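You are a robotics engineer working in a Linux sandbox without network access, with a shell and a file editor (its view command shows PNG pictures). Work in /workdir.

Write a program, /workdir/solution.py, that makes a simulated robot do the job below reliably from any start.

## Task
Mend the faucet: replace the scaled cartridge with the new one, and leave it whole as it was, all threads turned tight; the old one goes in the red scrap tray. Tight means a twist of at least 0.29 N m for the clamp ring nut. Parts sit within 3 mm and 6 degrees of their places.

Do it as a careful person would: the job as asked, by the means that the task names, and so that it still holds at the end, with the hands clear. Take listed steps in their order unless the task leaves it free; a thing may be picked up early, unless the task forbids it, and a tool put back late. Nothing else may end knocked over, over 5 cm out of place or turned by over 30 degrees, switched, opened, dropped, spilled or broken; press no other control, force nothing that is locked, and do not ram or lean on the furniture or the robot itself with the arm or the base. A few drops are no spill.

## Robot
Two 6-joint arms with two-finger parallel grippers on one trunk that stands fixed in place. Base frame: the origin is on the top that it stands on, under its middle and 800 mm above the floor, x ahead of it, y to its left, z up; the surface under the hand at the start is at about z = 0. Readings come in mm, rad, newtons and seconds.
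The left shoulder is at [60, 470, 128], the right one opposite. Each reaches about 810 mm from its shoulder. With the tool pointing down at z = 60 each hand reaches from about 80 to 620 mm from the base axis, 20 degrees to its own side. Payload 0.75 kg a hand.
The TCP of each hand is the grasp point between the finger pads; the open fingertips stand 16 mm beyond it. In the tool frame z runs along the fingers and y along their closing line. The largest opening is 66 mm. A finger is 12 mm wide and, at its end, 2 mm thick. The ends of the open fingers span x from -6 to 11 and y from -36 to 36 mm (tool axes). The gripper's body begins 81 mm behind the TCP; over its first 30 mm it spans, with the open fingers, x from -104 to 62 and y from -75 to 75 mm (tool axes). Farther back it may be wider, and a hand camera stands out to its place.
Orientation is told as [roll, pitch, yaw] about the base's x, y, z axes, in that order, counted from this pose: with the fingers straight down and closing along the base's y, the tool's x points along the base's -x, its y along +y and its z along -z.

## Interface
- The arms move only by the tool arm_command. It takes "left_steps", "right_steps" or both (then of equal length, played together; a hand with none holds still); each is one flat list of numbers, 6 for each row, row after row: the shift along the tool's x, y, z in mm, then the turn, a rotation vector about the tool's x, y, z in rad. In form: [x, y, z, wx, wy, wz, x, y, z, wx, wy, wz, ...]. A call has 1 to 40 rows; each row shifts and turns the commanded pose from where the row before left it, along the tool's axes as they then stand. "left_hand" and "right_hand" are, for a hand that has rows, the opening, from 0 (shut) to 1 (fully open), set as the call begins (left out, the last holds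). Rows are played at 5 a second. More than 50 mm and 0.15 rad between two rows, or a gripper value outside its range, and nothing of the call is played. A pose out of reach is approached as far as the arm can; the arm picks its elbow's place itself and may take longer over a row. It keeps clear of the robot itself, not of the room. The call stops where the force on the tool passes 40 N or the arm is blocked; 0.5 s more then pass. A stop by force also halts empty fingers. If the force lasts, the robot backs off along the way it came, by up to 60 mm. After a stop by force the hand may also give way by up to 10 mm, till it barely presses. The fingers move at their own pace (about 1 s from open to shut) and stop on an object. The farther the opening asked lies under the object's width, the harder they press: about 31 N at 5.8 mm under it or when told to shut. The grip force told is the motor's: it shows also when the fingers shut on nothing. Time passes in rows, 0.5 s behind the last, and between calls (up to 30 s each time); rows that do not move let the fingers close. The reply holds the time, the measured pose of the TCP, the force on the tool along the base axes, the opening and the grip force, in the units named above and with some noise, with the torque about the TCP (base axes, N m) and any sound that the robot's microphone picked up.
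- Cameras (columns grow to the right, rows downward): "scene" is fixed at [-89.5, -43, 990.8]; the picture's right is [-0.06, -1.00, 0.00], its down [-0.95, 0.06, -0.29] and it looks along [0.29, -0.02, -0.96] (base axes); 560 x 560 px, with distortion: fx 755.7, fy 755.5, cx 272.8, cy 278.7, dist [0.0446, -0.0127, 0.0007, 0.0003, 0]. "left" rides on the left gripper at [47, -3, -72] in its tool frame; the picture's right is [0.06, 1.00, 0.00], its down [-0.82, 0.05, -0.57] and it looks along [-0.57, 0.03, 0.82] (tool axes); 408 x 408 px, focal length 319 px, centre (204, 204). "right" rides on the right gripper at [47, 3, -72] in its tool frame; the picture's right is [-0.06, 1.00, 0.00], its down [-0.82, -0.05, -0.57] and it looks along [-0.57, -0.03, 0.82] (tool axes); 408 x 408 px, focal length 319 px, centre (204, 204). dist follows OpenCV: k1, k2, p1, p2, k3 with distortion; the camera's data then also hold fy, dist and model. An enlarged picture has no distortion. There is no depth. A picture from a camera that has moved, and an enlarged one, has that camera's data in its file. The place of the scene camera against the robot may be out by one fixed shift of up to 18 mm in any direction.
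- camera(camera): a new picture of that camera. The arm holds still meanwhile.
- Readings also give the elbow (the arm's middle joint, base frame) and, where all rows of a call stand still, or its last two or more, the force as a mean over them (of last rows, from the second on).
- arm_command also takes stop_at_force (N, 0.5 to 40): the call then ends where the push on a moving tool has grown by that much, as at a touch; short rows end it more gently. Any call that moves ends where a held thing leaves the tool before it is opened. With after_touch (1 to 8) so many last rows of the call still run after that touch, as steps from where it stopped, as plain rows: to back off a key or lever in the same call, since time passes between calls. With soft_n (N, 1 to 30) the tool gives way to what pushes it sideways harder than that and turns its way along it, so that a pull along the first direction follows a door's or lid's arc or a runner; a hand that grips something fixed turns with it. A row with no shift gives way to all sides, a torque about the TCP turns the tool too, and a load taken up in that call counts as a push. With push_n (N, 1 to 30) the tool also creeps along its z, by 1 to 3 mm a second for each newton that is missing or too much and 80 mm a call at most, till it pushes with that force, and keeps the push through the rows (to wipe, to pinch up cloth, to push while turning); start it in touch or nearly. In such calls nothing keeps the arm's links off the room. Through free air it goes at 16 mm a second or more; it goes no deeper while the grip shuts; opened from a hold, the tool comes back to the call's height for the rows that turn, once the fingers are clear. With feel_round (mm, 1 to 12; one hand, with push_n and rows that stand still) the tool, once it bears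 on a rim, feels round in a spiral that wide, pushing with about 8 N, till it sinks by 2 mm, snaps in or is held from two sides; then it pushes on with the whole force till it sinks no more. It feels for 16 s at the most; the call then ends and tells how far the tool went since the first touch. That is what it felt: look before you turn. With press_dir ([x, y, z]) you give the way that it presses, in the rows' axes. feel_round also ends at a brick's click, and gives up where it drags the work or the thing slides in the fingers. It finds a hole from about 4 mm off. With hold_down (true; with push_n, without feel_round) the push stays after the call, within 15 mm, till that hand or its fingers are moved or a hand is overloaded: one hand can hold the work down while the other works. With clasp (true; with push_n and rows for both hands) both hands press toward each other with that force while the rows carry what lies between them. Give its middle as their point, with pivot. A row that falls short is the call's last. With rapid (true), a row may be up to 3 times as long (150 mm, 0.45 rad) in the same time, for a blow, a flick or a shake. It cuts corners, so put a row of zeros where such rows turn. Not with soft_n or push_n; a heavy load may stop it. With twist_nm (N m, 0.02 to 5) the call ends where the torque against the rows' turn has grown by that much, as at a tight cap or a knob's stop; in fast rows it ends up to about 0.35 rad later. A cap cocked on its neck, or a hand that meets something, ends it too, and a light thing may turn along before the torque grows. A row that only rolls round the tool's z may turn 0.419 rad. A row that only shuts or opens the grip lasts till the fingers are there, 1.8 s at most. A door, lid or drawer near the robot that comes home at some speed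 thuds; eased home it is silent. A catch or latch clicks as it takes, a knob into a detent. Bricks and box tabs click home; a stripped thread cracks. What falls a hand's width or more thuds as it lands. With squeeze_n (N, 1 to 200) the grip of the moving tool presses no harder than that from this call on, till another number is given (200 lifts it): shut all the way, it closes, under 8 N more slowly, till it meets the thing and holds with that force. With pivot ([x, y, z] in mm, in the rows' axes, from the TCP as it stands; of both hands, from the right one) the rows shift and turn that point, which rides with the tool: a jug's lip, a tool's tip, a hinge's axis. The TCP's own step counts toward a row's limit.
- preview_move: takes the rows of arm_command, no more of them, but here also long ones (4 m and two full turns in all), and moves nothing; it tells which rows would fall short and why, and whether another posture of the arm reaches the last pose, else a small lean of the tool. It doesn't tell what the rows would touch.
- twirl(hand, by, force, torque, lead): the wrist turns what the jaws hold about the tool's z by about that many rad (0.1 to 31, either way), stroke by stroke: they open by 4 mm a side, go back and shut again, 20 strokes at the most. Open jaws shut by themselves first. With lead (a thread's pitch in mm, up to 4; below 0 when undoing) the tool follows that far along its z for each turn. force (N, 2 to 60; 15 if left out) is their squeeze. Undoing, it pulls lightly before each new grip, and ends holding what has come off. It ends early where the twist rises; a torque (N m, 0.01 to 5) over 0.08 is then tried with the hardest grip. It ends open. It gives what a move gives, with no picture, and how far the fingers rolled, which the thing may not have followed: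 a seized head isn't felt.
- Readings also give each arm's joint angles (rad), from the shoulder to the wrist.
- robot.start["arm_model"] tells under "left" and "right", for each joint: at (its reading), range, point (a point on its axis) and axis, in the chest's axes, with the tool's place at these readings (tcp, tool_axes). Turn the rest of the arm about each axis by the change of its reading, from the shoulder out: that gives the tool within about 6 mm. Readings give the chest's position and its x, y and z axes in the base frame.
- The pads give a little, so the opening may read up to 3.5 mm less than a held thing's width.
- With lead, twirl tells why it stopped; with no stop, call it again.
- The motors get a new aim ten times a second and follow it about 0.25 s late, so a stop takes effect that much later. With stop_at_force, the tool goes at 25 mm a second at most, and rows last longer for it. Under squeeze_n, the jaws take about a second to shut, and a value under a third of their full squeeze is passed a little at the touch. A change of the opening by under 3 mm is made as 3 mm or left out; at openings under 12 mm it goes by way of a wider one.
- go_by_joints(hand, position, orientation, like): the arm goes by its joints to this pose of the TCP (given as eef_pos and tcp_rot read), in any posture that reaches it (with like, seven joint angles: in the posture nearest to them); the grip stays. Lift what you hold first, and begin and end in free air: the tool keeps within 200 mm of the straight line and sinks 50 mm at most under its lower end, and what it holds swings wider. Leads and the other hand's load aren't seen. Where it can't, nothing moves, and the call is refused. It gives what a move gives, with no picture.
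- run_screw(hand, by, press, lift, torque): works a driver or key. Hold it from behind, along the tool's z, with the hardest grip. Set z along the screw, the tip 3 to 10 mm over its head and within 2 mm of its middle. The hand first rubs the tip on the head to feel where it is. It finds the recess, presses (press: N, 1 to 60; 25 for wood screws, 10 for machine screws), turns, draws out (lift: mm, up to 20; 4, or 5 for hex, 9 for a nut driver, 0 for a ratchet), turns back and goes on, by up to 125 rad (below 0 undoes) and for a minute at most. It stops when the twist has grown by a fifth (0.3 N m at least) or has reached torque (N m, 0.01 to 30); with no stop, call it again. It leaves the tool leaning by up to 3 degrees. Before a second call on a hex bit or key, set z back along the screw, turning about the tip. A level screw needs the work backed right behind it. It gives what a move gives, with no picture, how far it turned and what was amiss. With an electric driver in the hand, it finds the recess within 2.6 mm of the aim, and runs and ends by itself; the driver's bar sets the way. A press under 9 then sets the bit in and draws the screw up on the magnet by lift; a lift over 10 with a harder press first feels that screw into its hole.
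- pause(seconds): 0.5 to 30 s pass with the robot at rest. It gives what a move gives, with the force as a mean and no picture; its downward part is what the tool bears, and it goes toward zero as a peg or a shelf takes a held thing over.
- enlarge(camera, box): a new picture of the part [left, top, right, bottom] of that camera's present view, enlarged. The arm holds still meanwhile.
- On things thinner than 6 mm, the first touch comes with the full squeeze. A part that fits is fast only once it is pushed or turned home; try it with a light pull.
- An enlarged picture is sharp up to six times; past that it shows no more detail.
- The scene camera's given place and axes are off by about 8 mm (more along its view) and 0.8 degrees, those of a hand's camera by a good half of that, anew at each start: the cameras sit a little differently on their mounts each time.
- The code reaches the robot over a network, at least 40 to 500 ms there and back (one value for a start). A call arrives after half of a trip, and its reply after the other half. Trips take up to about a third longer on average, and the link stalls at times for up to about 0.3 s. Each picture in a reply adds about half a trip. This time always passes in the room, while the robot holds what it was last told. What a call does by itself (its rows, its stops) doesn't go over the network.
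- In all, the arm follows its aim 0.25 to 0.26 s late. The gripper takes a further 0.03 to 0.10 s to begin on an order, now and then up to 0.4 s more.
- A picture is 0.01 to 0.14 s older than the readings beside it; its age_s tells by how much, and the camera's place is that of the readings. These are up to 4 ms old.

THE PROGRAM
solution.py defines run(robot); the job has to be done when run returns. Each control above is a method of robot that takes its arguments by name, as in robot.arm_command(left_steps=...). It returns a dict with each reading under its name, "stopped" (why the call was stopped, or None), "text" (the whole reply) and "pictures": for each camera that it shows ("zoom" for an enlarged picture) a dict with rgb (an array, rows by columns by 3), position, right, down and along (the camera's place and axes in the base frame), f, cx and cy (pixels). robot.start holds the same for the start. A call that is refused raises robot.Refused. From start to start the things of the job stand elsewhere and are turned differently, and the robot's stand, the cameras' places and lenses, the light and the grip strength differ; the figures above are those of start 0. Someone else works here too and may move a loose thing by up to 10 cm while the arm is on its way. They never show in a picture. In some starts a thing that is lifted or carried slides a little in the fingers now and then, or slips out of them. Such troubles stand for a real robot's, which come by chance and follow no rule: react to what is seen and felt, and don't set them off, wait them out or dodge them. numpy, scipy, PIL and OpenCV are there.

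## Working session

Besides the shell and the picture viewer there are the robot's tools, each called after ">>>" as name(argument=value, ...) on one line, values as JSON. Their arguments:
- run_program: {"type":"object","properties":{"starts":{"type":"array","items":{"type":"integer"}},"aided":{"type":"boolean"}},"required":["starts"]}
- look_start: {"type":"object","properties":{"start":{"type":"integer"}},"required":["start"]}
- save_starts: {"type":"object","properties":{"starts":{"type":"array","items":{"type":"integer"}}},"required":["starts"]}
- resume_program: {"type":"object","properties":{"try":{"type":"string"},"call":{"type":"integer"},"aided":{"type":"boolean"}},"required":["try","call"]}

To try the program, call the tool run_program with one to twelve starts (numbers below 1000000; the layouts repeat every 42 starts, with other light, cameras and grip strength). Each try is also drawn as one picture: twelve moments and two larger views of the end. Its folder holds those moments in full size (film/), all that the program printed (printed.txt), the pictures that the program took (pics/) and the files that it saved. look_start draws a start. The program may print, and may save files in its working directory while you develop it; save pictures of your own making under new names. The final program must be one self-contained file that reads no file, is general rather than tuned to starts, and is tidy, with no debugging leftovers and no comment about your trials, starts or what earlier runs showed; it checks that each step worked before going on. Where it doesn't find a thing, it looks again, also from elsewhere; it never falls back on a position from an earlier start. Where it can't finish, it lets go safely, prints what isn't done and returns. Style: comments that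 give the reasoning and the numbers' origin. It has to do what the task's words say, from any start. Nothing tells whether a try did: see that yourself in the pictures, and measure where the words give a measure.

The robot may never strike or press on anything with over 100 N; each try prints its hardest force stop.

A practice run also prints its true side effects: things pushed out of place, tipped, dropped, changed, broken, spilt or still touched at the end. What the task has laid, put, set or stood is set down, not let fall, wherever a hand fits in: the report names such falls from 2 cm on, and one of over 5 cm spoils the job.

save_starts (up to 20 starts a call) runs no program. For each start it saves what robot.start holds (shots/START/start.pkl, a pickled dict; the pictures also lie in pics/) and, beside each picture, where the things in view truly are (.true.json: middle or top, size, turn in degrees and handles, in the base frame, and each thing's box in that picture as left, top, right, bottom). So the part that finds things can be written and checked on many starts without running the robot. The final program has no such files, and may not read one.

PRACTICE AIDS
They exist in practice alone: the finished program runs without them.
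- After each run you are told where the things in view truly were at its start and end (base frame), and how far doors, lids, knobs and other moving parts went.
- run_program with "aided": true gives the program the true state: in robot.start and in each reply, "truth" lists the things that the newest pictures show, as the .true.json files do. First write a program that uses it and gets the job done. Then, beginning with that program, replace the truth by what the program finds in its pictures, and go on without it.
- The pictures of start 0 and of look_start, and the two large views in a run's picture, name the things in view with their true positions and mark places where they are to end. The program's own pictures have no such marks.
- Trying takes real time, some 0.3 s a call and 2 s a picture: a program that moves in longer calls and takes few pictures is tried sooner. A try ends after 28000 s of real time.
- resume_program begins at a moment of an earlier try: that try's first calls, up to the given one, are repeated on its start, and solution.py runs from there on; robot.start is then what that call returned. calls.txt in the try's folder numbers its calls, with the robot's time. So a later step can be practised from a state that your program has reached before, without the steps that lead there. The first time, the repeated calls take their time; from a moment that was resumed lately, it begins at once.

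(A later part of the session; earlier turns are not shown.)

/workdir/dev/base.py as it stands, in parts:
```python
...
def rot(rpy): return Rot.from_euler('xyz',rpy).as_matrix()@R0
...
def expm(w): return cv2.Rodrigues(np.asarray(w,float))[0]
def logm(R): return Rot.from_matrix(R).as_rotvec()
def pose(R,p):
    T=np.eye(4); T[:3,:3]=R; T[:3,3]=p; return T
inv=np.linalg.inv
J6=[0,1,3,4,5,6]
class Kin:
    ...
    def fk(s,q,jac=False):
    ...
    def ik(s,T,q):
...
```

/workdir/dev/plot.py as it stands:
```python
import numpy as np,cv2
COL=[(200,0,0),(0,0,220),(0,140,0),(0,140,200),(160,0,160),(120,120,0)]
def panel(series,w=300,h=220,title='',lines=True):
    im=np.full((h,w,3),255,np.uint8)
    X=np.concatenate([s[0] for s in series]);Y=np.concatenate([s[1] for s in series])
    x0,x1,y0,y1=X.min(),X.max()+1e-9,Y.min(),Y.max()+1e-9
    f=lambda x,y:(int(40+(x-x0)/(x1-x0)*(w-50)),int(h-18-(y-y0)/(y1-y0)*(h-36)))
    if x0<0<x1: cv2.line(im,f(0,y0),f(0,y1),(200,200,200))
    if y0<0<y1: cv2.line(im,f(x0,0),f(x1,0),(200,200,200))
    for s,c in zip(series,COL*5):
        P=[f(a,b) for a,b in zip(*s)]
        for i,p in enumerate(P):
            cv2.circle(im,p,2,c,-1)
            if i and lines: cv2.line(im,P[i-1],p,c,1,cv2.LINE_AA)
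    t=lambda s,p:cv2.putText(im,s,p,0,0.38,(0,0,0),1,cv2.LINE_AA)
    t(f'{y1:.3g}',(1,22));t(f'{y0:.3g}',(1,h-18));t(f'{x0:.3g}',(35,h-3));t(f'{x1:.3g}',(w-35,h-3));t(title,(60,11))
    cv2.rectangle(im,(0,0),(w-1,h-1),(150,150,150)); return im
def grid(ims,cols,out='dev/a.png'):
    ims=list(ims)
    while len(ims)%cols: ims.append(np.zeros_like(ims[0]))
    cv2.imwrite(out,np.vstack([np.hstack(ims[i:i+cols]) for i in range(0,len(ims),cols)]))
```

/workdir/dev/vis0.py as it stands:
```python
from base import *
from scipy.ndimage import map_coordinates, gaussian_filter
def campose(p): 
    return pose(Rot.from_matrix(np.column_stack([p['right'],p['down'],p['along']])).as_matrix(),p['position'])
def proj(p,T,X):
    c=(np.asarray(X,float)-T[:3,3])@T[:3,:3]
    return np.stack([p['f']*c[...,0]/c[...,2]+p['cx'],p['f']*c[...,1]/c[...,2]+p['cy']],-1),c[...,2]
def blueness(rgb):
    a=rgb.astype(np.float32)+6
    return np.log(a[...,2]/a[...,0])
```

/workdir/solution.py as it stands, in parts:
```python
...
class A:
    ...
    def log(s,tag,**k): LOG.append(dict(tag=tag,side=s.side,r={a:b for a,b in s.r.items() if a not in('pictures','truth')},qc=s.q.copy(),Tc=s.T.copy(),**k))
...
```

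View /workdir/dev/a.png

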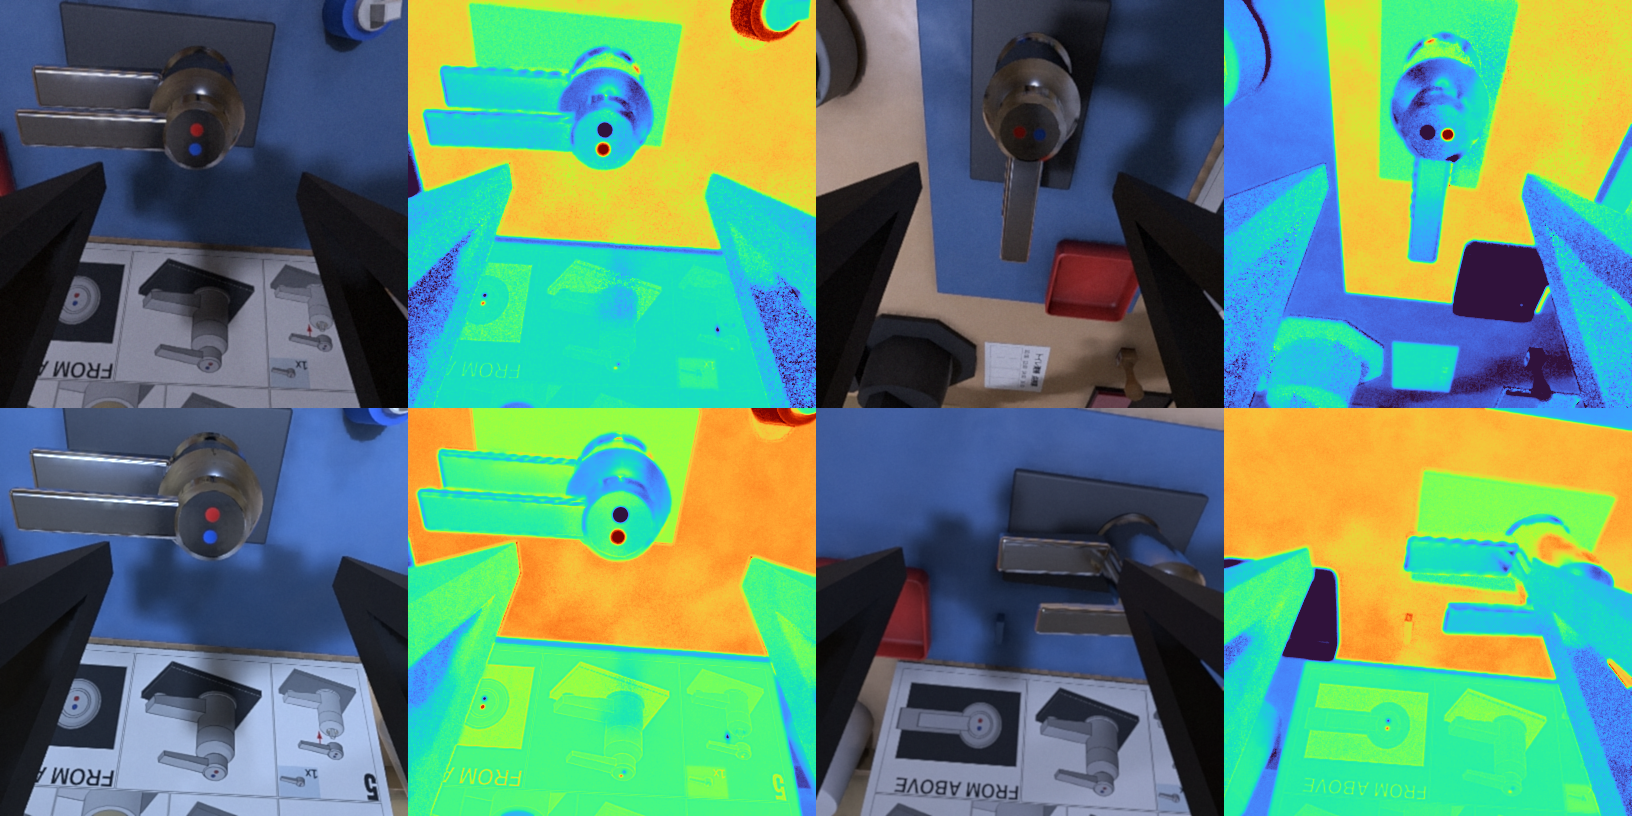

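```bash
cd /workdir; cat >> dev/vis0.py <<'E'
G=dict(bx0=-95.,bx1=175.,by0=-300.,by1=280.,bz=9.,px=50.,py0=-105.,py1=50.,pz=20.,dot=5.5,dz=149.,rb=1.5,rp=2.)
def model_edges(G,cam,step=4.):
    """points on silhouettes: returns X, tangent, blue-side direction, id"""
    out=[]
    def rect(x0,x1,y0,y1,z0,z1,r,blue_in,idn,step):
        for k,(a,b,n) in enumerate((((x0,y0),(x0,y1),(-1,0)),((x1,y0),(x1,y1),(1,0)),((x0,y0),(x1,y0),(0,-1)),((x0,y1),(x1,y1),(0,1)))):
            a=np.array(a+(0.,));b=np.array(b+(0.,));n=np.array(n+(0.,)); t=(b-a)/np.linalg.norm(b-a)
            N={0:[135,135,64,64],4:[36,36,22,22]}[idn][k]
            s=np.linspace(0.04,0.96,N)[:,None]; P=a+(b-a)*s
            h=(cam-a)@n; z=z0+r if h>-r else z1-r
            C=P-n*r+[0,0,z]; v=cam-C[0]; v-=t*(v@t); m=np.cross(t,v); m/=np.linalg.norm(m); m*=np.sign(m@n)
            out.append((C+m*r,np.tile(t,(N,1)),np.tile(-m if blue_in else m,(N,1)),np.full(N,idn+k)))
    rect(G['bx0'],G['bx1'],G['by0'],G['by1'],0,G['bz'],G['rb'],True,0,step)
    rect(-G['px'],G['px'],G['py0'],G['py1'],G['bz'],G['pz'],G['rp'],False,4,step)
    return [np.concatenate(x) for x in zip(*out)]
def occl(p,T,margin=0):
    m=np.zeros(p['rgb'].shape[:2],np.uint8); a=np.linspace(0,6.28,24)
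    cyl=lambda r,z0,z1:np.vstack([np.c_[r*np.cos(a),r*np.sin(a),np.full(24,z)] for z in(z0,z1)])
    box=lambda x,y,z:np.array([[i,j,k] for i in x for j in y for k in z])
    for S in (cyl(33,20,25),cyl(29,20,120),cyl(19,120,150),box((-17,17),(-114,0),(40,78)),box((-12,12),(-88,0),(130,150))):
        u,z=proj(p,T,S)
        if z.min()>5: cv2.fillConvexPoly(m,cv2.convexHull(np.clip(u,-3000,3000).astype(np.int32)),1)
    if margin: m=cv2.dilate(m,np.ones((2*margin+1,)*2,np.uint8))
    return m
def samp(im,u): 
    return cv2.remap(im,u[...,0].astype(np.float32),u[...,1].astype(np.float32),cv2.INTER_LINEAR,borderMode=cv2.BORDER_REPLICATE)
def measure(p,T,G,rng):
    rgb=p['rgb'].astype(np.float32); b=cv2.GaussianBlur(blueness(cv2.GaussianBlur(rgb,(0,0),.8)),(0,0),.5)
    X,t,m,idn=model_edges(G,T[:3,3]); u,z=proj(p,T,X); H=rgb.shape[0]
    ok=(z>20)&(u>3).all(1)&(u<H-4).all(1); oc=occl(p,T,2)
    ok[ok]=oc[u[ok,1].astype(int),u[ok,0].astype(int)]==0
    I=np.flatnonzero(ok); X,t,m,u=X[I],t[I],m[I],u[I]
    d=proj(p,T,X+t)[0]-u; n=np.c_[-d[:,1],d[:,0]]; n/=np.linalg.norm(n,axis=1)[:,None]
    n*=np.sign(((proj(p,T,X+m*.5)[0]-u)*n).sum(1))[:,None]
    s=np.arange(-rng-4,rng+4.01,.5); U=u[:,None]+s[None,:,None]*n[:,None]
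    B=samp(b,U); lev=np.percentile(b[b>np.percentile(b,95)-.35],50)
    hi,lo=B[:,12:-4],B[:,4:-12]; L=samp(rgb,U).mean(2)
    sc=np.minimum(hi-lo,.6)*(np.abs(hi-lev)<.25)*(L[:,4:-12]>.45*L[:,12:-4])+0.3*(B[:,10:-6]-B[:,6:-10]).clip(0,.5)-0.1*np.abs(s[8:-8])/rng
    k=sc.argmax(1); g=sc[np.arange(len(k)),k]>.3
    u1=u+s[8:-8][k][:,None]*n
    w=np.arange(-3.5,3.51,.25); tt=np.c_[n[:,1],-n[:,0]]
    for _ in range(2):
        C=np.mean([samp(rgb,u1[:,None]+w[None,:,None]*n[:,None]+o*tt[:,None]) for o in(-1,0,1)],0)
        c=np.array([-1,0,1.]); V=C[...,2]-C[...,0]*np.exp(samp(b,(u1-3*n)[:,None]))
        a0,a1=V[:,:4].mean(1),V[:,-4:].mean(1); al=((V-a0[:,None])/(a1-a0+1e-6)[:,None]).clip(-.2,1.2)
        off=-(al[:,4:-4].mean(1)-.5)*5.25
        u1=u1+off.clip(-1.5,1.5)[:,None]*n
    g&=(u1>3).all(1)&(u1<H-4).all(1)
    return I[g],u1[g],n[g]
def dots(p,T,G):
    b=blueness(cv2.GaussianBlur(p['rgb'],(0,0),.6)); out=[]
    for sg in(-1,1):
        u,z=proj(p,T,[sg*G['dot'],0,G['dz']]); r=3*p['f']/z
        m=((b*sg>(.75 if sg>0 else .35))).astype(np.uint8); n,lab,st,ce=cv2.connectedComponentsWithStats(m)
        c=[(np.linalg.norm(ce[i]-u),i) for i in range(1,n) if 1.2*r*r<st[i,4]<5*r*r and max(st[i,2:4])<2.9*r]
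        if not c or min(c)[0]>12: return None
        out.append(ce[min(c)[1]])
    return np.array(out)
def move(T,x): return pose(expm(x[3:])@T[:3,:3],T[:3,3]+x[:3])
from scipy.optimize import least_squares
def track(p,T0,G):
    T=T0
    for rng,sc in((50,10),(30,4),(12,1.5),(5,.6),(3,.4)):
        I,u,n=measure(p,T,G,rng); X=model_edges(G,T[:3,3])[0][I]
        D=dots(p,T,G) if rng<10 else None
        x0=np.r_[T[:3,3]-T0[:3,3],logm(T[:3,:3]@T0[:3,:3].T)]
        def res(x):
            Tx=move(T0,x); r=[((proj(p,Tx,X)[0]-u)*n).sum(1),x/np.r_[[10.]*3,[.06]*3]*sc*.5]
            return np.concatenate(r)
        o=least_squares(res,x0,loss='cauchy',f_scale=sc,x_scale=np.r_[1,1,1,.005,.005,.005]); T=move(T0,o.x)
    return T,I,u,n,o.fun[:len(I)],D
E
cat > dev/an2.py <<'E'
import sys; sys.path.insert(0,'dev')
from vis0 import *
from plot import *
np.set_printoptions(precision=2,suppress=True,linewidth=170)
ims=[];OUT=[]
for s in(4,46):
  D=pickle.load(open(f'runs/007_start{s}/log.pkl','rb'))
  for i,l in enumerate(D['log']):
    if l['tag'] in('view',):
        p=l['pic']; T0=campose(p); T0[:3,3]-=[200,0,0]
        T,I,u,n,r,Dt=track(p,T0,G); OUT.append((s,i,l['side'],T0,T,I,u,n,r,Dt,{k:v for k,v in p.items() if k!='rgb'}))
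        print(s,i,l['side'],len(I),np.median(np.abs(r)).round(2),T[:3,3]-T0[:3,3],np.degrees(logm(T[:3,:3]@T0[:3,:3].T)),None if Dt is None else (Dt-proj(p,T,[[-5.5,0,149],[5.5,0,149]])[0]).ravel())
        im=p['rgb'][:,:,::-1].copy()
        X=model_edges(G,T[:3,3])[0]; uu,z=proj(p,T,X)
        for q in uu[z>10]: cv2.circle(im,tuple(np.clip(q,-999,999).astype(int)),1,(255,255,255),-1)
        for q,e in zip(u,r): cv2.circle(im,tuple(q.astype(int)),1,(0,255,0) if abs(e)<1 else (0,0,255),-1)
        if s==4: ims.append(im)
grid(ims[:12],4); pickle.dump(OUT,open('dev/trk.pkl','wb'))
E
python3 dev/an2.py
```

```text
4 3 left 109 0.09 [-23.03  -1.79  -0.08] [-1.1  -0.36  1.87] None
4 5 left 75 0.07 [ 2.05 -2.66  3.03] [-0.98  2.84  2.37] None
4 7 left 142 0.06 [-8.13  5.47 10.59] [-1.16  2.25  1.98] [-7.18  2.69 -8.87  0.27]
4 9 left 215 0.12 [-0.25 18.07  8.2 ] [-1.48  2.22  1.98] None
4 11 left 182 0.05 [-3.89 -6.31 12.64] [-1.23  2.78  1.87] [-1.19 -3.21  0.76 -4.76]
4 13 left 159 0.07 [ 8.09 16.21  4.41] [-1.69  3.46  2.69] None
4 15 left 211 0.1 [ 0.13 17.4   6.67] [-1.66  2.07  2.87] [ 4.25 -8.24  2.84 -9.16]
4 17 left 243 0.09 [-7.26 -2.34 15.48] [-1.15  2.45  1.8 ] [-5.47 -1.11 -5.21 -3.02]
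4 19 left 112 0.12 [-23.15  -1.7   -0.45] [-1.11 -0.36  1.86] None
4 83 right 164 0.09 [-7.77 -2.34 -3.97] [ 0.9  -1.7   0.71] None
4 85 right 99 0.04 [10.66 -1.59 -9.2 ] [0.6  0.23 0.8 ] None
4 87 right 84 0.04 [ 9.28 -1.57 -7.89] [ 0.58 -0.06  0.64] [-7.24  2.4  -7.25 -5.9 ]
4 89 right 137 0.06 [ 6.54 -3.1   0.73] [1.59 0.7  1.54] None
4 91 right 182 0.06 [-2.62  8.67  0.51] [ 0.9  -0.02  0.86] [-0.13 -6.27  2.66 -6.45]
4 93 right 126 0.05 [ 1.22 -8.63  3.01] [0.9  0.71 0.93] [-6.04  7.4  -8.37  4.91]
4 95 right 186 0.05 [-1.71  9.44  0.36] [ 1.25 -0.14  0.42] [-2.98 -5.93 -1.24 -6.83]
4 97 right 209 0.08 [-2.3   8.    0.35] [ 1.25 -0.21  0.37] None
4 99 right 131 0.07 [-14.19  -0.   -11.27] [ 0.92 -2.96  0.74] None
4 101 right 96 0.04 [ 5.26 -0.49 -9.35] [ 0.39 -0.49  0.62] [-5.07 -0.07 -5.09 -4.98]
46 3 left 88 0.04 [ 3.54 -5.   -9.12] [-1.75  0.76  1.99] None
46 5 left 83 0.05 [ 2.68 -4.89 -8.56] [-1.97  0.5   2.11] None
46 7 left 121 0.04 [-2.97 -8.4   0.79] [-1.62  1.97  2.38] [ -9.25   4.11 -11.36   1.58]
46 9 left 199 0.13 [-5.02  4.18 -2.05] [-2.06  2.68  2.47] [ 2.75 -8.92 -0.06 -9.37]
46 11 left 180 0.05 [ 8.21 -1.18  1.44] [-1.02  2.    2.23] [-1.45 -4.49  0.88 -6.13]
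46 13 left 181 0.09 [-7.79  4.5   0.51] [-1.91  2.18  3.22] [  4.52  -9.23   2.97 -10.18]
46 15 left 239 0.08 [-8.79  3.16 -0.16] [-1.99  2.02  3.39] [ 3.49 -8.55  1.9  -9.25]
46 17 left 176 0.07 [ 1.87 -8.31  1.66] [-1.24  1.56  2.31] [-5.86 -2.22 -5.77 -4.51]
46 19 left 88 0.05 [ 4.37 -4.75 -9.09] [-1.79  1.07  1.87] [-6.42 -2.29 -6.07 -6.87]
46 83 right 151 0.09 [-10.7    3.58  -4.65] [ 2.19 -1.7   0.38] None
46 85 right 97 0.04 [ -9.35   3.97 -13.08] [ 1.27 -2.34  0.3 ] None
46 87 right 86 0.05 [  5.29   2.22 -11.02] [ 1.61 -0.43  0.46] [-4.09  2.99 -4.68 -5.6 ]
46 89 right 142 0.13 [-4.73 -2.71 -4.26] [2.42 0.24 1.3 ] None
46 91 right 181 0.06 [-5.66  3.63 -2.65] [1.25 1.07 0.69] [-0.62 -6.58  2.28 -6.7 ]
46 93 right 124 0.07 [-0.35 -2.74 -0.32] [ 1.48 -0.5   0.86] [-6.34  6.94 -8.66  4.19]
46 95 right 173 0.04 [74.69 76.6  89.78] [-11.88   6.33   6.53] None
46 97 right 214 0.09 [-6.59  3.13 -2.05] [1.6  0.84 0.13] None
46 99 right 129 0.06 [-18.91   2.95 -13.14] [ 2.04 -3.25  0.4 ] None
46 101 right 99 0.04 [  8.62   2.2  -12.13] [1.67 0.13 0.65] None
```

View /workdir/dev/a.png

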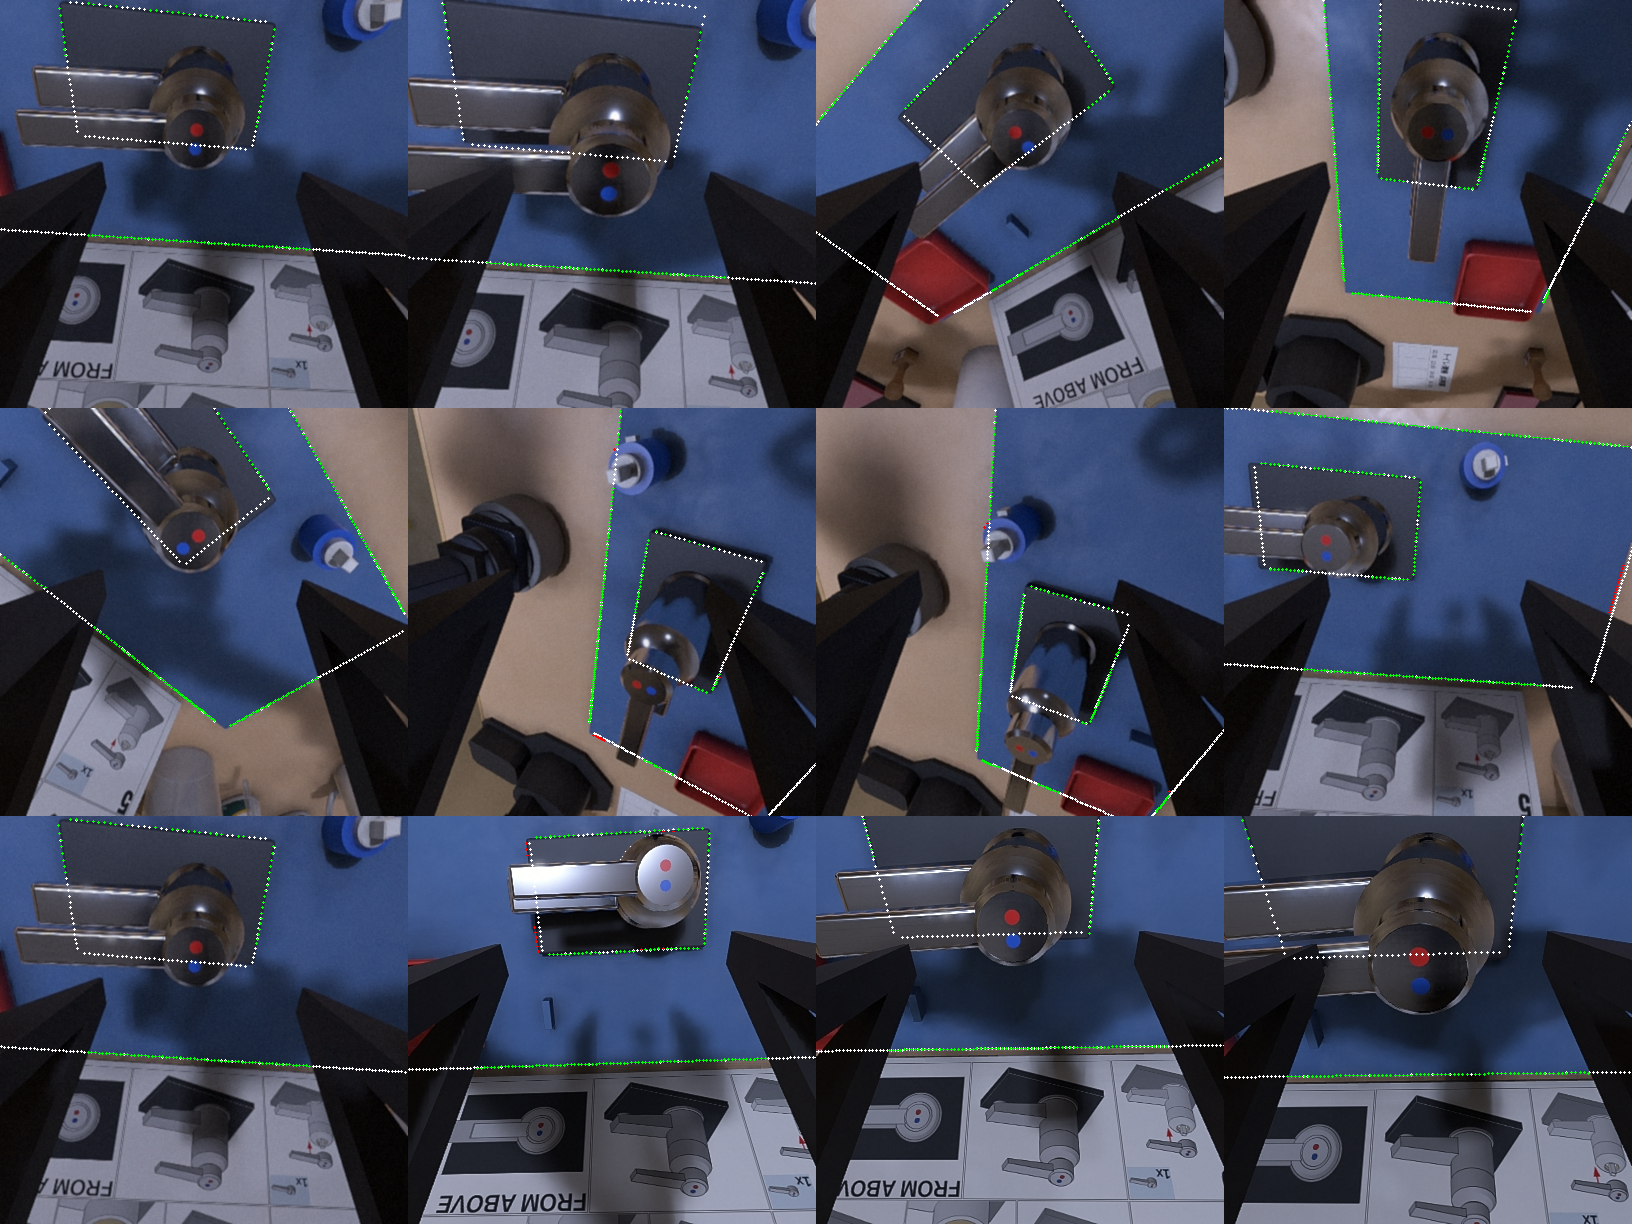

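```bash
cd /workdir; cat > dev/ba.py <<'E'
import sys; sys.path.insert(0,'dev')
from vis0 import *
from scipy.sparse import lil_matrix
np.set_printoptions(precision=2,suppress=True,linewidth=170)
G.update(py0=-105,py1=55,pz=19,dz=147,dot=4.9)
V=[]
for s,o in((4,[200,0,0]),(46,[200,0,0]),(11,[250,100,0])):
  D=pickle.load(open(f'runs/007_start{s}/log.pkl','rb'))
  for i,l in enumerate(D['log']):
    if l['tag'] in('view',):
        p=l['pic']; T0=campose(p); T0[:3,3]-=o; V.append(dict(s=s,i=i,side=l['side'],p=p,T0=T0,T=T0,f=p['f'],cx=p['cx']))
print({(v['s'],v['side']):(v['f'],v['p'].get('dist'),v['cx']) for v in V})
keys=['px','py0','py1','pz','dot','dz']; cams=sorted({(v['s'],v['side']) for v in V}); fs=np.zeros((len(cams),3))
for it in range(3):
    W=[]
    for v in V:
        c=cams.index((v['s'],v['side'])); v['p']['f']=v['f']*(1+fs[c,0]/100)
        v['T'],v['I'],v['u'],v['n'],r,v['D']=track(v['p'],v['T0'] if it<2 else v['T'],G)
        if np.linalg.norm(v['T'][:3,3]-v['T0'][:3,3])<35: W.append(v)
    ng=len(keys)+len(cams)*3
    def res(x):
        g=dict(G); g.update(zip(keys,x)); out=[]
        for k,v in enumerate(W):
            T=move(v['T'],x[ng+6*k:ng+6*k+6]*[1,1,1,.003,.003,.003]); p=dict(v['p']); c=len(keys)+3*cams.index((v['s'],v['side']))
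            p['f']=v['f']*(1+x[c]/100); p['cx']+=x[c+1]; p['cy']+=x[c+2]
            X=model_edges(g,v['T'][:3,3])[0][v['I']]
            r=((proj(p,T,X)[0]-v['u'])*v['n']).sum(1)
            if v['D'] is not None: r=np.r_[r,2*(proj(p,T,[[-g['dot'],0,g['dz']],[g['dot'],0,g['dz']]])[0]-v['D']).ravel()]
            out.append(r)
        return out
    x0=np.r_[[G[k] for k in keys],fs.ravel(),np.zeros(6*len(W))]; L=[len(r) for r in res(x0)]
    S=lil_matrix((sum(L),len(x0)),dtype=int); a=0
    for k,n in enumerate(L): S[a:a+n,:ng]=1; S[a:a+n,ng+6*k:ng+6*k+6]=1; a+=n
    x=x0.copy()
    from scipy.optimize._numdiff import approx_derivative, group_columns
    F=lambda x:np.concatenate(res(x)); grp=group_columns(S)
    for j in range(8):
        r=F(x); J=approx_derivative(F,x,method='2-point',abs_step=1e-4,sparsity=(S,grp)).toarray(); w=1/(1+(r/(.4 if j>2 else 1.5))**2)
        x-=np.linalg.solve((J.T*w)@J+1e-3*np.eye(len(x)),(J.T*w)@r)
    G.update(zip(keys,x)); fs=x[len(keys):ng].reshape(-1,3)
    for k,v in enumerate(W): v['T']=move(v['T'],x[ng+6*k:ng+6*k+6]*[1,1,1,.003,.003,.003])
    print(len(W),{k:round(G[k],2) for k in keys},fs.T,np.median(np.abs(r)))
for v,r in zip(W,res(x*np.r_[np.ones(ng),np.zeros(6*len(W))])):
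    T,T0=v['T'],v['T0'];print(v['s'],v['side'],v['i'],len(r),T[:3,3]-T0[:3,3],np.degrees(logm(T[:3,:3]@T0[:3,:3].T)),r[-4:]/2 if v['D'] is not None else '')
E
time python3 dev/ba.py
```

```text
{(4, 'left'): (319.0, None, 204.0), (4, 'right'): (319.0, None, 204.0), (46, 'left'): (319.0, None, 204.0), (46, 'right'): (319.0, None, 204.0), (11, 'left'): (319.0, None, 204.0), (11, 'right'): (319.0, None, 204.0)}
54 {'px': np.float64(49.77), 'py0': np.float64(-104.67), 'py1': np.float64(54.57), 'pz': np.float64(23.28), 'dot': np.float64(5.01), 'dz': np.float64(143.99)} [[-0.68  0.05  1.05 -1.03 -0.21  0.09]
 [-0.32 -1.29 -3.22 -1.06 -0.07 -0.89]
 [-3.5   0.67  7.54 -0.38 -2.86 -0.19]] 0.0632766657368271
55 {'px': np.float64(49.82), 'py0': np.float64(-104.82), 'py1': np.float64(54.62), 'pz': np.float64(23.05), 'dot': np.float64(5.03), 'dz': np.float64(143.77)} [[-0.53  0.1   1.31 -1.    0.29  0.24]
 [-0.32 -1.35 -3.62 -0.96  0.44 -0.81]
 [-3.49  0.75  8.73 -0.78 -0.85 -0.  ]] 0.06380998104178029
56 {'px': np.float64(49.83), 'py0': np.float64(-104.84), 'py1': np.float64(54.62), 'pz': np.float64(23.02), 'dot': np.float64(5.03), 'dz': np.float64(143.75)} [[-0.5   0.11  1.5  -0.99  0.3   0.24]
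 [-0.29 -1.32 -3.72 -0.95  0.45 -0.77]
 [-3.44  0.83  9.31 -0.74 -0.85 -0.01]] 0.06301627756822104
4 left 3 119 [-8.42  1.31 10.25] [-1.1   3.05  1.91] [-0.07  0.07  0.12 -0.09]
4 left 5 98 [-8.17  0.99 10.4 ] [-1.19  3.09  2.22] [-0.13 -0.08  0.18  0.12]
4 left 7 155 [-6.97  9.9   8.4 ] [-0.88  2.71  1.87] [-0.16 -0.3   0.11  0.11]
4 left 9 217 [-0.35 14.62  7.13] [-0.7   2.24  1.86] 
4 left 11 192 [-3.44 -5.8  10.4 ] [-1.61  3.06  1.93] [ 0.12 -0.04 -0.02  0.06]
4 left 13 163 [-0.59 21.02  7.24] [-1.23  1.81  2.39] 
4 left 15 210 [-1.11 23.03  3.62] [-1.61  2.13  2.8 ] [-1.57  7.01 -1.77  7.29]
4 left 17 257 [-7.06  1.95 12.6 ] [-1.18  2.9   1.82] [-0.08 -0.07 -0.32  0.03]
4 left 19 119 [-8.41  1.28 10.1 ] [-1.08  3.09  1.93] [-0.08 -0.08  0.18  0.12]
4 right 83 173 [-1.8   0.46 -0.5 ] [ 0.98 -0.76  0.74] [-0.13  5.5   0.08  5.52]
4 right 85 106 [3.29 0.92 1.66] [0.57 0.28 0.77] [ 0.08  0.03 -0.12 -0.02]
4 right 87 103 [3.67 1.   1.56] [0.57 0.26 0.62] [ 0.02  0.01 -0.05 -0.  ]
4 right 89 146 [2.61 6.69 2.45] [0.57 0.09 0.71] [ 0.    0.05  0.08 -0.04]
4 right 91 194 [-1.71  9.96  1.68] [ 0.81 -0.06  0.77] [-0.18 -0.02  0.08  0.03]
4 right 93 137 [ 0.02 -3.54  2.72] [0.73 0.53 0.78] [ 0.03 -0.07  0.11 -0.04]
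4 right 95 193 [-0.98  9.73  0.17] [ 1.31 -0.19  0.25] [-0.19 -0.08 -0.02  0.05]
4 right 97 213 [-1.53  9.31  0.74] [ 1.21 -0.28  0.25] 
4 right 99 160 [3.92 0.24 1.53] [0.95 0.23 0.73] [-0.01 -0.02  0.02  0.01]
4 right 101 107 [3.27 0.77 1.87] [0.59 0.28 0.77] [ 0.02 -0.01 -0.05  0.02]
46 left 3 106 [ 3.63 -4.02  2.18] [-1.31  2.06  2.36] [-0.09  0.09  0.08 -0.15]
46 left 5 94 [ 3.79 -4.73  1.61] [-1.32  2.04  2.75] [-0.14  0.12  0.2  -0.35]
46 left 7 136 [-2.67 -2.75  1.34] [-1.57  2.09  2.31] [-0.06  0.09  0.41 -0.02]
46 left 9 198 [-5.83  1.97 -0.04] [-1.59  2.41  2.42] [ 0.04 -0.   -0.08  0.02]
46 left 11 190 [ 8.73 -0.97  2.43] [-1.14  2.22  2.33] [ 0.02  0.04  0.01 -0.1 ]
46 left 13 185 [-7.45  2.48  3.07] [-1.49  2.02  3.12] [0.32 0.08 0.12 0.03]
46 left 15 240 [-7.5   9.92 -1.25] [-2.26  2.32  3.52] [-2.5   5.78 -2.81  5.75]
46 left 17 189 [ 3.12 -2.97  2.96] [-1.3   1.94  2.26] [ 0.   -0.01  0.    0.12]
46 left 19 107 [ 3.27 -4.04  2.19] [-1.31  2.22  2.27] [-0.17 -0.04  0.15  0.03]
46 right 83 167 [-6.59  4.12 -1.77] [ 2.09 -0.93  0.31] 
46 right 85 105 [-1.68  4.54 -1.25] [ 1.76 -0.08  0.67] [ 0.06  0.06 -0.1  -0.04]
46 right 87 103 [-1.44  4.63 -1.56] [ 1.73 -0.1   0.55] [ 0.01 -0.1  -0.06  0.17]
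46 right 89 149 [-3.47  5.27 -0.86] [1.6  0.64 0.67] [ 0.08 -0.   -0.02 -0.02]
46 right 91 189 [-5.25  4.65 -1.28] [1.04 1.02 0.66] [-0.19  0.05  0.08 -0.02]
46 right 93 138 [-1.15  2.78 -0.43] [ 1.37 -0.57  0.72] [ 0.1  -0.21  0.1   0.07]
46 right 97 219 [-6.14  3.15 -1.29] [1.53 0.77 0.08] 
46 right 99 158 [-1.59  3.72 -0.26] [ 2.08 -0.03  0.37] [ 0.   -0.04  0.01 -0.09]
46 right 101 106 [-1.76  4.45 -1.09] [ 1.75 -0.05  0.7 ] [ 0.02 -0.04 -0.06  0.05]
11 left 3 130 [-13.77  -5.42  10.34] [-1.72 -2.49  3.82] 
11 left 5 77 [-12.63  -5.71   8.54] [-1.68 -2.49  3.79] 
11 left 7 99 [-14.81   1.     7.31] [-3.67 -2.19  4.1 ] 
11 left 9 100 [-9.77  4.57 10.48] [-4.08 -0.44  3.79] 
11 left 11 220 [-6.15 -6.26 13.97] [-0.86 -1.09  3.48] 
11 left 13 152 [-5.82  2.9   7.65] [-1.99 -0.65  4.47] [-2.57 -0.11 -0.14 -0.78]
11 left 15 179 [-5.8   3.09  8.46] [-2.2  -0.64  4.32] 
11 left 17 246 [-8.85 -5.27 11.78] [-0.83 -2.13  3.96] [0.03 0.47 0.08 0.17]
11 left 19 140 [-14.13  -4.7    9.89] [-1.79 -2.57  3.76] 
11 right 83 257 [-5.36  7.17  4.05] [ 2.08 -0.86  0.12] [ 1.06 -0.64  0.02  1.59]
11 right 85 106 [-9.46  8.49  3.44] [ 1.95 -1.17  0.86] 
11 right 87 60 [-9.    8.86  3.91] [ 1.93 -1.05  0.89] 
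11 right 89 194 [-9.71  8.41  4.04] [ 1.46 -0.88  0.65] [-0.22 -0.08 -0.16  0.09]
11 right 91 243 [-9.66  6.1   4.09] [ 1.3  -1.01  0.74] [-0.01 -0.11 -0.3  -0.02]
11 right 93 98 [-7.93  9.69  3.26] [ 1.75 -1.44  0.96] 
11 right 95 185 [-5.96  5.45  5.56] [ 1.21 -1.17  0.33] 
11 right 97 223 [-5.32 -4.97  2.98] [ 1.72 -1.01  0.38] 
11 right 99 198 [-8.63  7.47  2.51] [ 1.97 -1.36  0.39] 
11 right 101 109 [-9.79  8.31  3.65] [ 1.96 -1.2   0.84] 
real	0m35.087s
user	0m37.495s
sys	0m1.182s
```

```bash
cd /workdir; sed -i "s/^G=dict.*/G=dict(bx0=-95.,bx1=175.,by0=-300.,by1=280.,bz=9.,px=49.9,py0=-104.9,py1=54.8,pz=23.,dot=5.,dz=143.9,rb=1.5,rp=2.)/; s/+p\['cx'\]/+p['cx']-.5/; s/+p\['cy'\]/+p['cy']-.5/" dev/vis0.py; cat > dev/an3.py <<'E'
import sys; sys.path.insert(0,'dev')
from vis0 import *
from plot import *
np.set_printoptions(precision=2,suppress=True,linewidth=170)
OUT={}
for s,o in((4,[200,0,0]),(46,[200,0,0]),(11,[250,100,0])):
  D=pickle.load(open(f'runs/007_start{s}/log.pkl','rb'))
  for side in('left','right'):
    k=Kin(D['start'],side); V=[]
    for i,l in enumerate(D['log']):
        if 'pic' in l and l['side']==side:
            p=l['pic']; T0=campose(p); T0[:3,3]-=o; T,I,u,n,r,Dt=track(p,T0,G)
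            if Dt is not None and np.abs(proj(p,T,[[-5,0,G['dz']],[5,0,G['dz']]])[0]-Dt).max()>8: Dt=None
            if np.linalg.norm(T[:3,3]-T0[:3,3])>35: continue
            r_=l['r']; Tr=pose(rot(r_[side+'_tcp_rot']),r_[side+'_eef_pos']); q=np.array(r_[side+'_joint angles'])[J6]
            p={a:b for a,b in p.items() if a!='rgb'}
            V.append(dict(tag=l['tag'],p=p,T=T,T0=T0,X=model_edges(G,T[:3,3])[0][I],u=u,n=n,D=Dt,q=q,qc=l['qc'],Tr=Tr,o=np.array(o),i=i))
    OUT[s,side]=(k,V)
pickle.dump(OUT,open('dev/trk.pkl','wb'))
E
python3 dev/an3.py; cat > dev/an4.py <<'E'
import sys; sys.path.insert(0,'dev')
from vis0 import *
from plot import *
np.set_printoptions(precision=2,suppress=True,linewidth=170)
OUT=pickle.load(open('dev/trk.pkl','rb')); ims=[]
DX=[[-5,0,G['dz']],[5,0,G['dz']]]
def rv(v,T):
    r=((proj(v['p'],T,v['X'])[0]-v['u'])*v['n']).sum(1)
    return r if v['D'] is None else np.r_[r,2*(proj(v['p'],T,DX)[0]-v['D']).ravel()]
for (s,side),(k,V) in OUT.items():
    Ms=[]
    for v in V:
        o=least_squares(lambda x:np.r_[rv(v,move(v['T'],x)),x*1e-3],np.zeros(6),loss='cauchy',f_scale=.3,x_scale=np.r_[1,1,1,.005,.005,.005]); v['T']=move(v['T'],o.x); v['H']=o.jac.T@o.jac
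        C=v['T0'].copy(); C[:3,3]+=v['o']; Ms.append(inv(v['Tr'])@C)
    M=np.mean(Ms,0); M[:3,:3]=Rot.from_matrix(M[:3,:3]).as_matrix()
    for v in V:
        C=v['T0'].copy(); C[:3,3]+=v['o']; v['qq']=k.ik(C@inv(M),v['q'])
    print(s,side,M[:3,3],np.std([m[:3,3] for m in Ms],0))
    def pred(x,v):
        T=k.fk(v['qq']+x[:6]/1000)@M@pose(expm(x[9:12]/1000),x[6:9]); T[:3,3]-=v['o']-x[12:15]; return T
    def err(x,v):
        T=pred(x,v); return np.r_[T[:3,3]-v['T'][:3,3],logm(T[:3,:3]@v['T'][:3,:3].T)]
    W=[v for v in V if v['tag']=='view']
    for v in W: v['L']=np.linalg.cholesky(inv(inv(v['H']+np.eye(6)*1e-6)*.04+np.diag([.5,.5,.5,.003,.003,.003])**2)).T
    o=least_squares(lambda x:np.r_[np.concatenate([v['L']@err(x,v) for v in W]),x/np.r_[[40]*6,[6]*3,[8]*3,[5]*3]],np.zeros(15),loss='soft_l1')
    print(' dq',o.x[:6],'mount',o.x[6:12],'base',o.x[12:])
    if s==4:
      for v in W: print('   ',v['i'],err(o.x,v)*[1,1,1,57,57,57],np.sqrt(np.diag(inv(v['H'])*.04))*[1,1,1,57,57,57])
    Mt=M@pose(expm(o.x[9:12]/1000),o.x[6:9]); H=[]
    for v in V:
        if v['tag']=='hyspic':
            T=v['T'].copy(); T[:3,3]+=v['o']-o.x[12:15]; H.append(np.r_[v['qq'],k.ik(T@inv(Mt),v['qq'])-v['qq']])
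    H=np.array(H)*1000
    for j in range(6): ims.append(panel([(H[:,j]-H[:,j].mean(),H[:,6+j])],260,170,f'{s} {side} j{j}'))
grid(ims,6)
E
python3 dev/an4.py
```

```text
4 left [ 48.37  -3.93 -71.22] [0.66 0.3  0.26]
 dq [-27.65 -24.01  36.05  50.82 -21.99  11.08] mount [ -0.55  -2.25 -18.49   1.15   4.16   2.21] base [-3.24 -1.28 -5.29]
    3 [ 0.17  0.19 -0.07 -0.05  0.01 -0.07] [0.1  0.16 0.09 0.03 0.02 0.03]
    5 [-0.22  0.43  0.3   0.04  0.02  0.06] [0.06 0.15 0.08 0.03 0.01 0.04]
    7 [-0.17  0.8   0.36 -0.03  0.   -0.12] [0.08 0.09 0.08 0.02 0.02 0.02]
    9 [ 0.15  1.79 -0.31 -0.23  0.04 -0.07] [0.17 0.16 0.09 0.02 0.03 0.01]
    11 [ 0.67 -0.25 -0.11  0.07  0.02 -0.02] [0.06 0.05 0.07 0.01 0.01 0.01]
    13 [ 0.98 -4.75 -0.39  0.11  0.14  0.14] [0.32 0.18 0.4  0.04 0.07 0.02]
    15 [-2.59 -6.15  2.31  0.38 -0.46 -0.02] [0.24 0.17 0.24 0.03 0.05 0.02]
    17 [-0.33 -0.58 -0.58 -0.01 -0.01  0.11] [0.1  0.12 0.06 0.02 0.02 0.01]
    19 [ 0.06  0.25  0.05 -0.07 -0.04 -0.08] [0.06 0.14 0.08 0.03 0.01 0.03]
4 right [ 47.71   2.46 -70.24] [0.49 0.37 0.31]
 dq [ -5.73   5.25  -2.16   8.54 -17.42 -18.74] mount [-0.74  6.45  3.55  4.14 -2.92 -2.85] base [-6.23  0.06  2.89]
    83 [ 4.56 -0.21  0.55 -0.04  0.76 -0.09] [0.57 0.14 0.18 0.03 0.09 0.02]
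    85 [ 0.11  0.07  0.35 -0.   -0.03 -0.03] [0.07 0.12 0.13 0.02 0.02 0.03]
    87 [-0.27 -0.04  0.42 -0.01  0.    0.02] [0.05 0.06 0.09 0.02 0.01 0.03]
    89 [-0.09 -0.28 -0.3   0.06 -0.02  0.06] [0.06 0.05 0.07 0.01 0.01 0.02]
    91 [ 0.1  -0.29 -0.46  0.08  0.01  0.01] [0.07 0.04 0.08 0.01 0.01 0.01]
    93 [ 0.   -0.16  0.1   0.01 -0.03  0.04] [0.06 0.07 0.06 0.02 0.02 0.02]
    95 [-0.28 -0.15 -0.04 -0.01 -0.    0.02] [0.14 0.08 0.11 0.01 0.03 0.01]
    97 [ 0.25  1.11 -0.06 -0.06  0.05  0.1 ] [0.16 0.21 0.21 0.03 0.03 0.02]
    99 [-0.36  0.34 -0.25 -0.06 -0.03 -0.06] [0.09 0.14 0.08 0.03 0.02 0.02]
    101 [ 0.11  0.23  0.17 -0.02 -0.03 -0.03] [0.06 0.09 0.13 0.02 0.02 0.03]
46 left [ 48.51  -3.65 -71.4 ] [0.63 0.37 0.29]
 dq [-14.88 -19.43  24.56  48.96 -16.7   31.29] mount [-6.37  0.71  0.9  -6.16 -0.54 -1.12] base [ 1.88  0.92 -2.13]
46 right [ 46.64   2.4  -71.13] [0.44 0.33 0.28]
 dq [ -5.24   0.2    3.3    7.27 -18.54 -12.32] mount [ 2.29  0.21  3.16 -1.27 15.11  4.89] base [-5.63  1.08  2.2 ]
11 left [ 46.18  -3.3  -71.46] [0.53 0.68 0.29]
 dq [  9.59  -4.38 -14.24   1.83 -15.3   77.43] mount [ 2.26 -4.05  0.6  -9.45  0.71 -1.48] base [-3.18  2.23  1.07]
11 right [ 47.48   3.88 -71.07] [0.38 0.41 0.42]
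 dq [  8.63  12.28 -25.19 -15.44 -18.64  -6.87] mount [ 2.32  2.05 -7.44  3.47  7.23  3.53] base [-7.64  0.21 -1.18]
```

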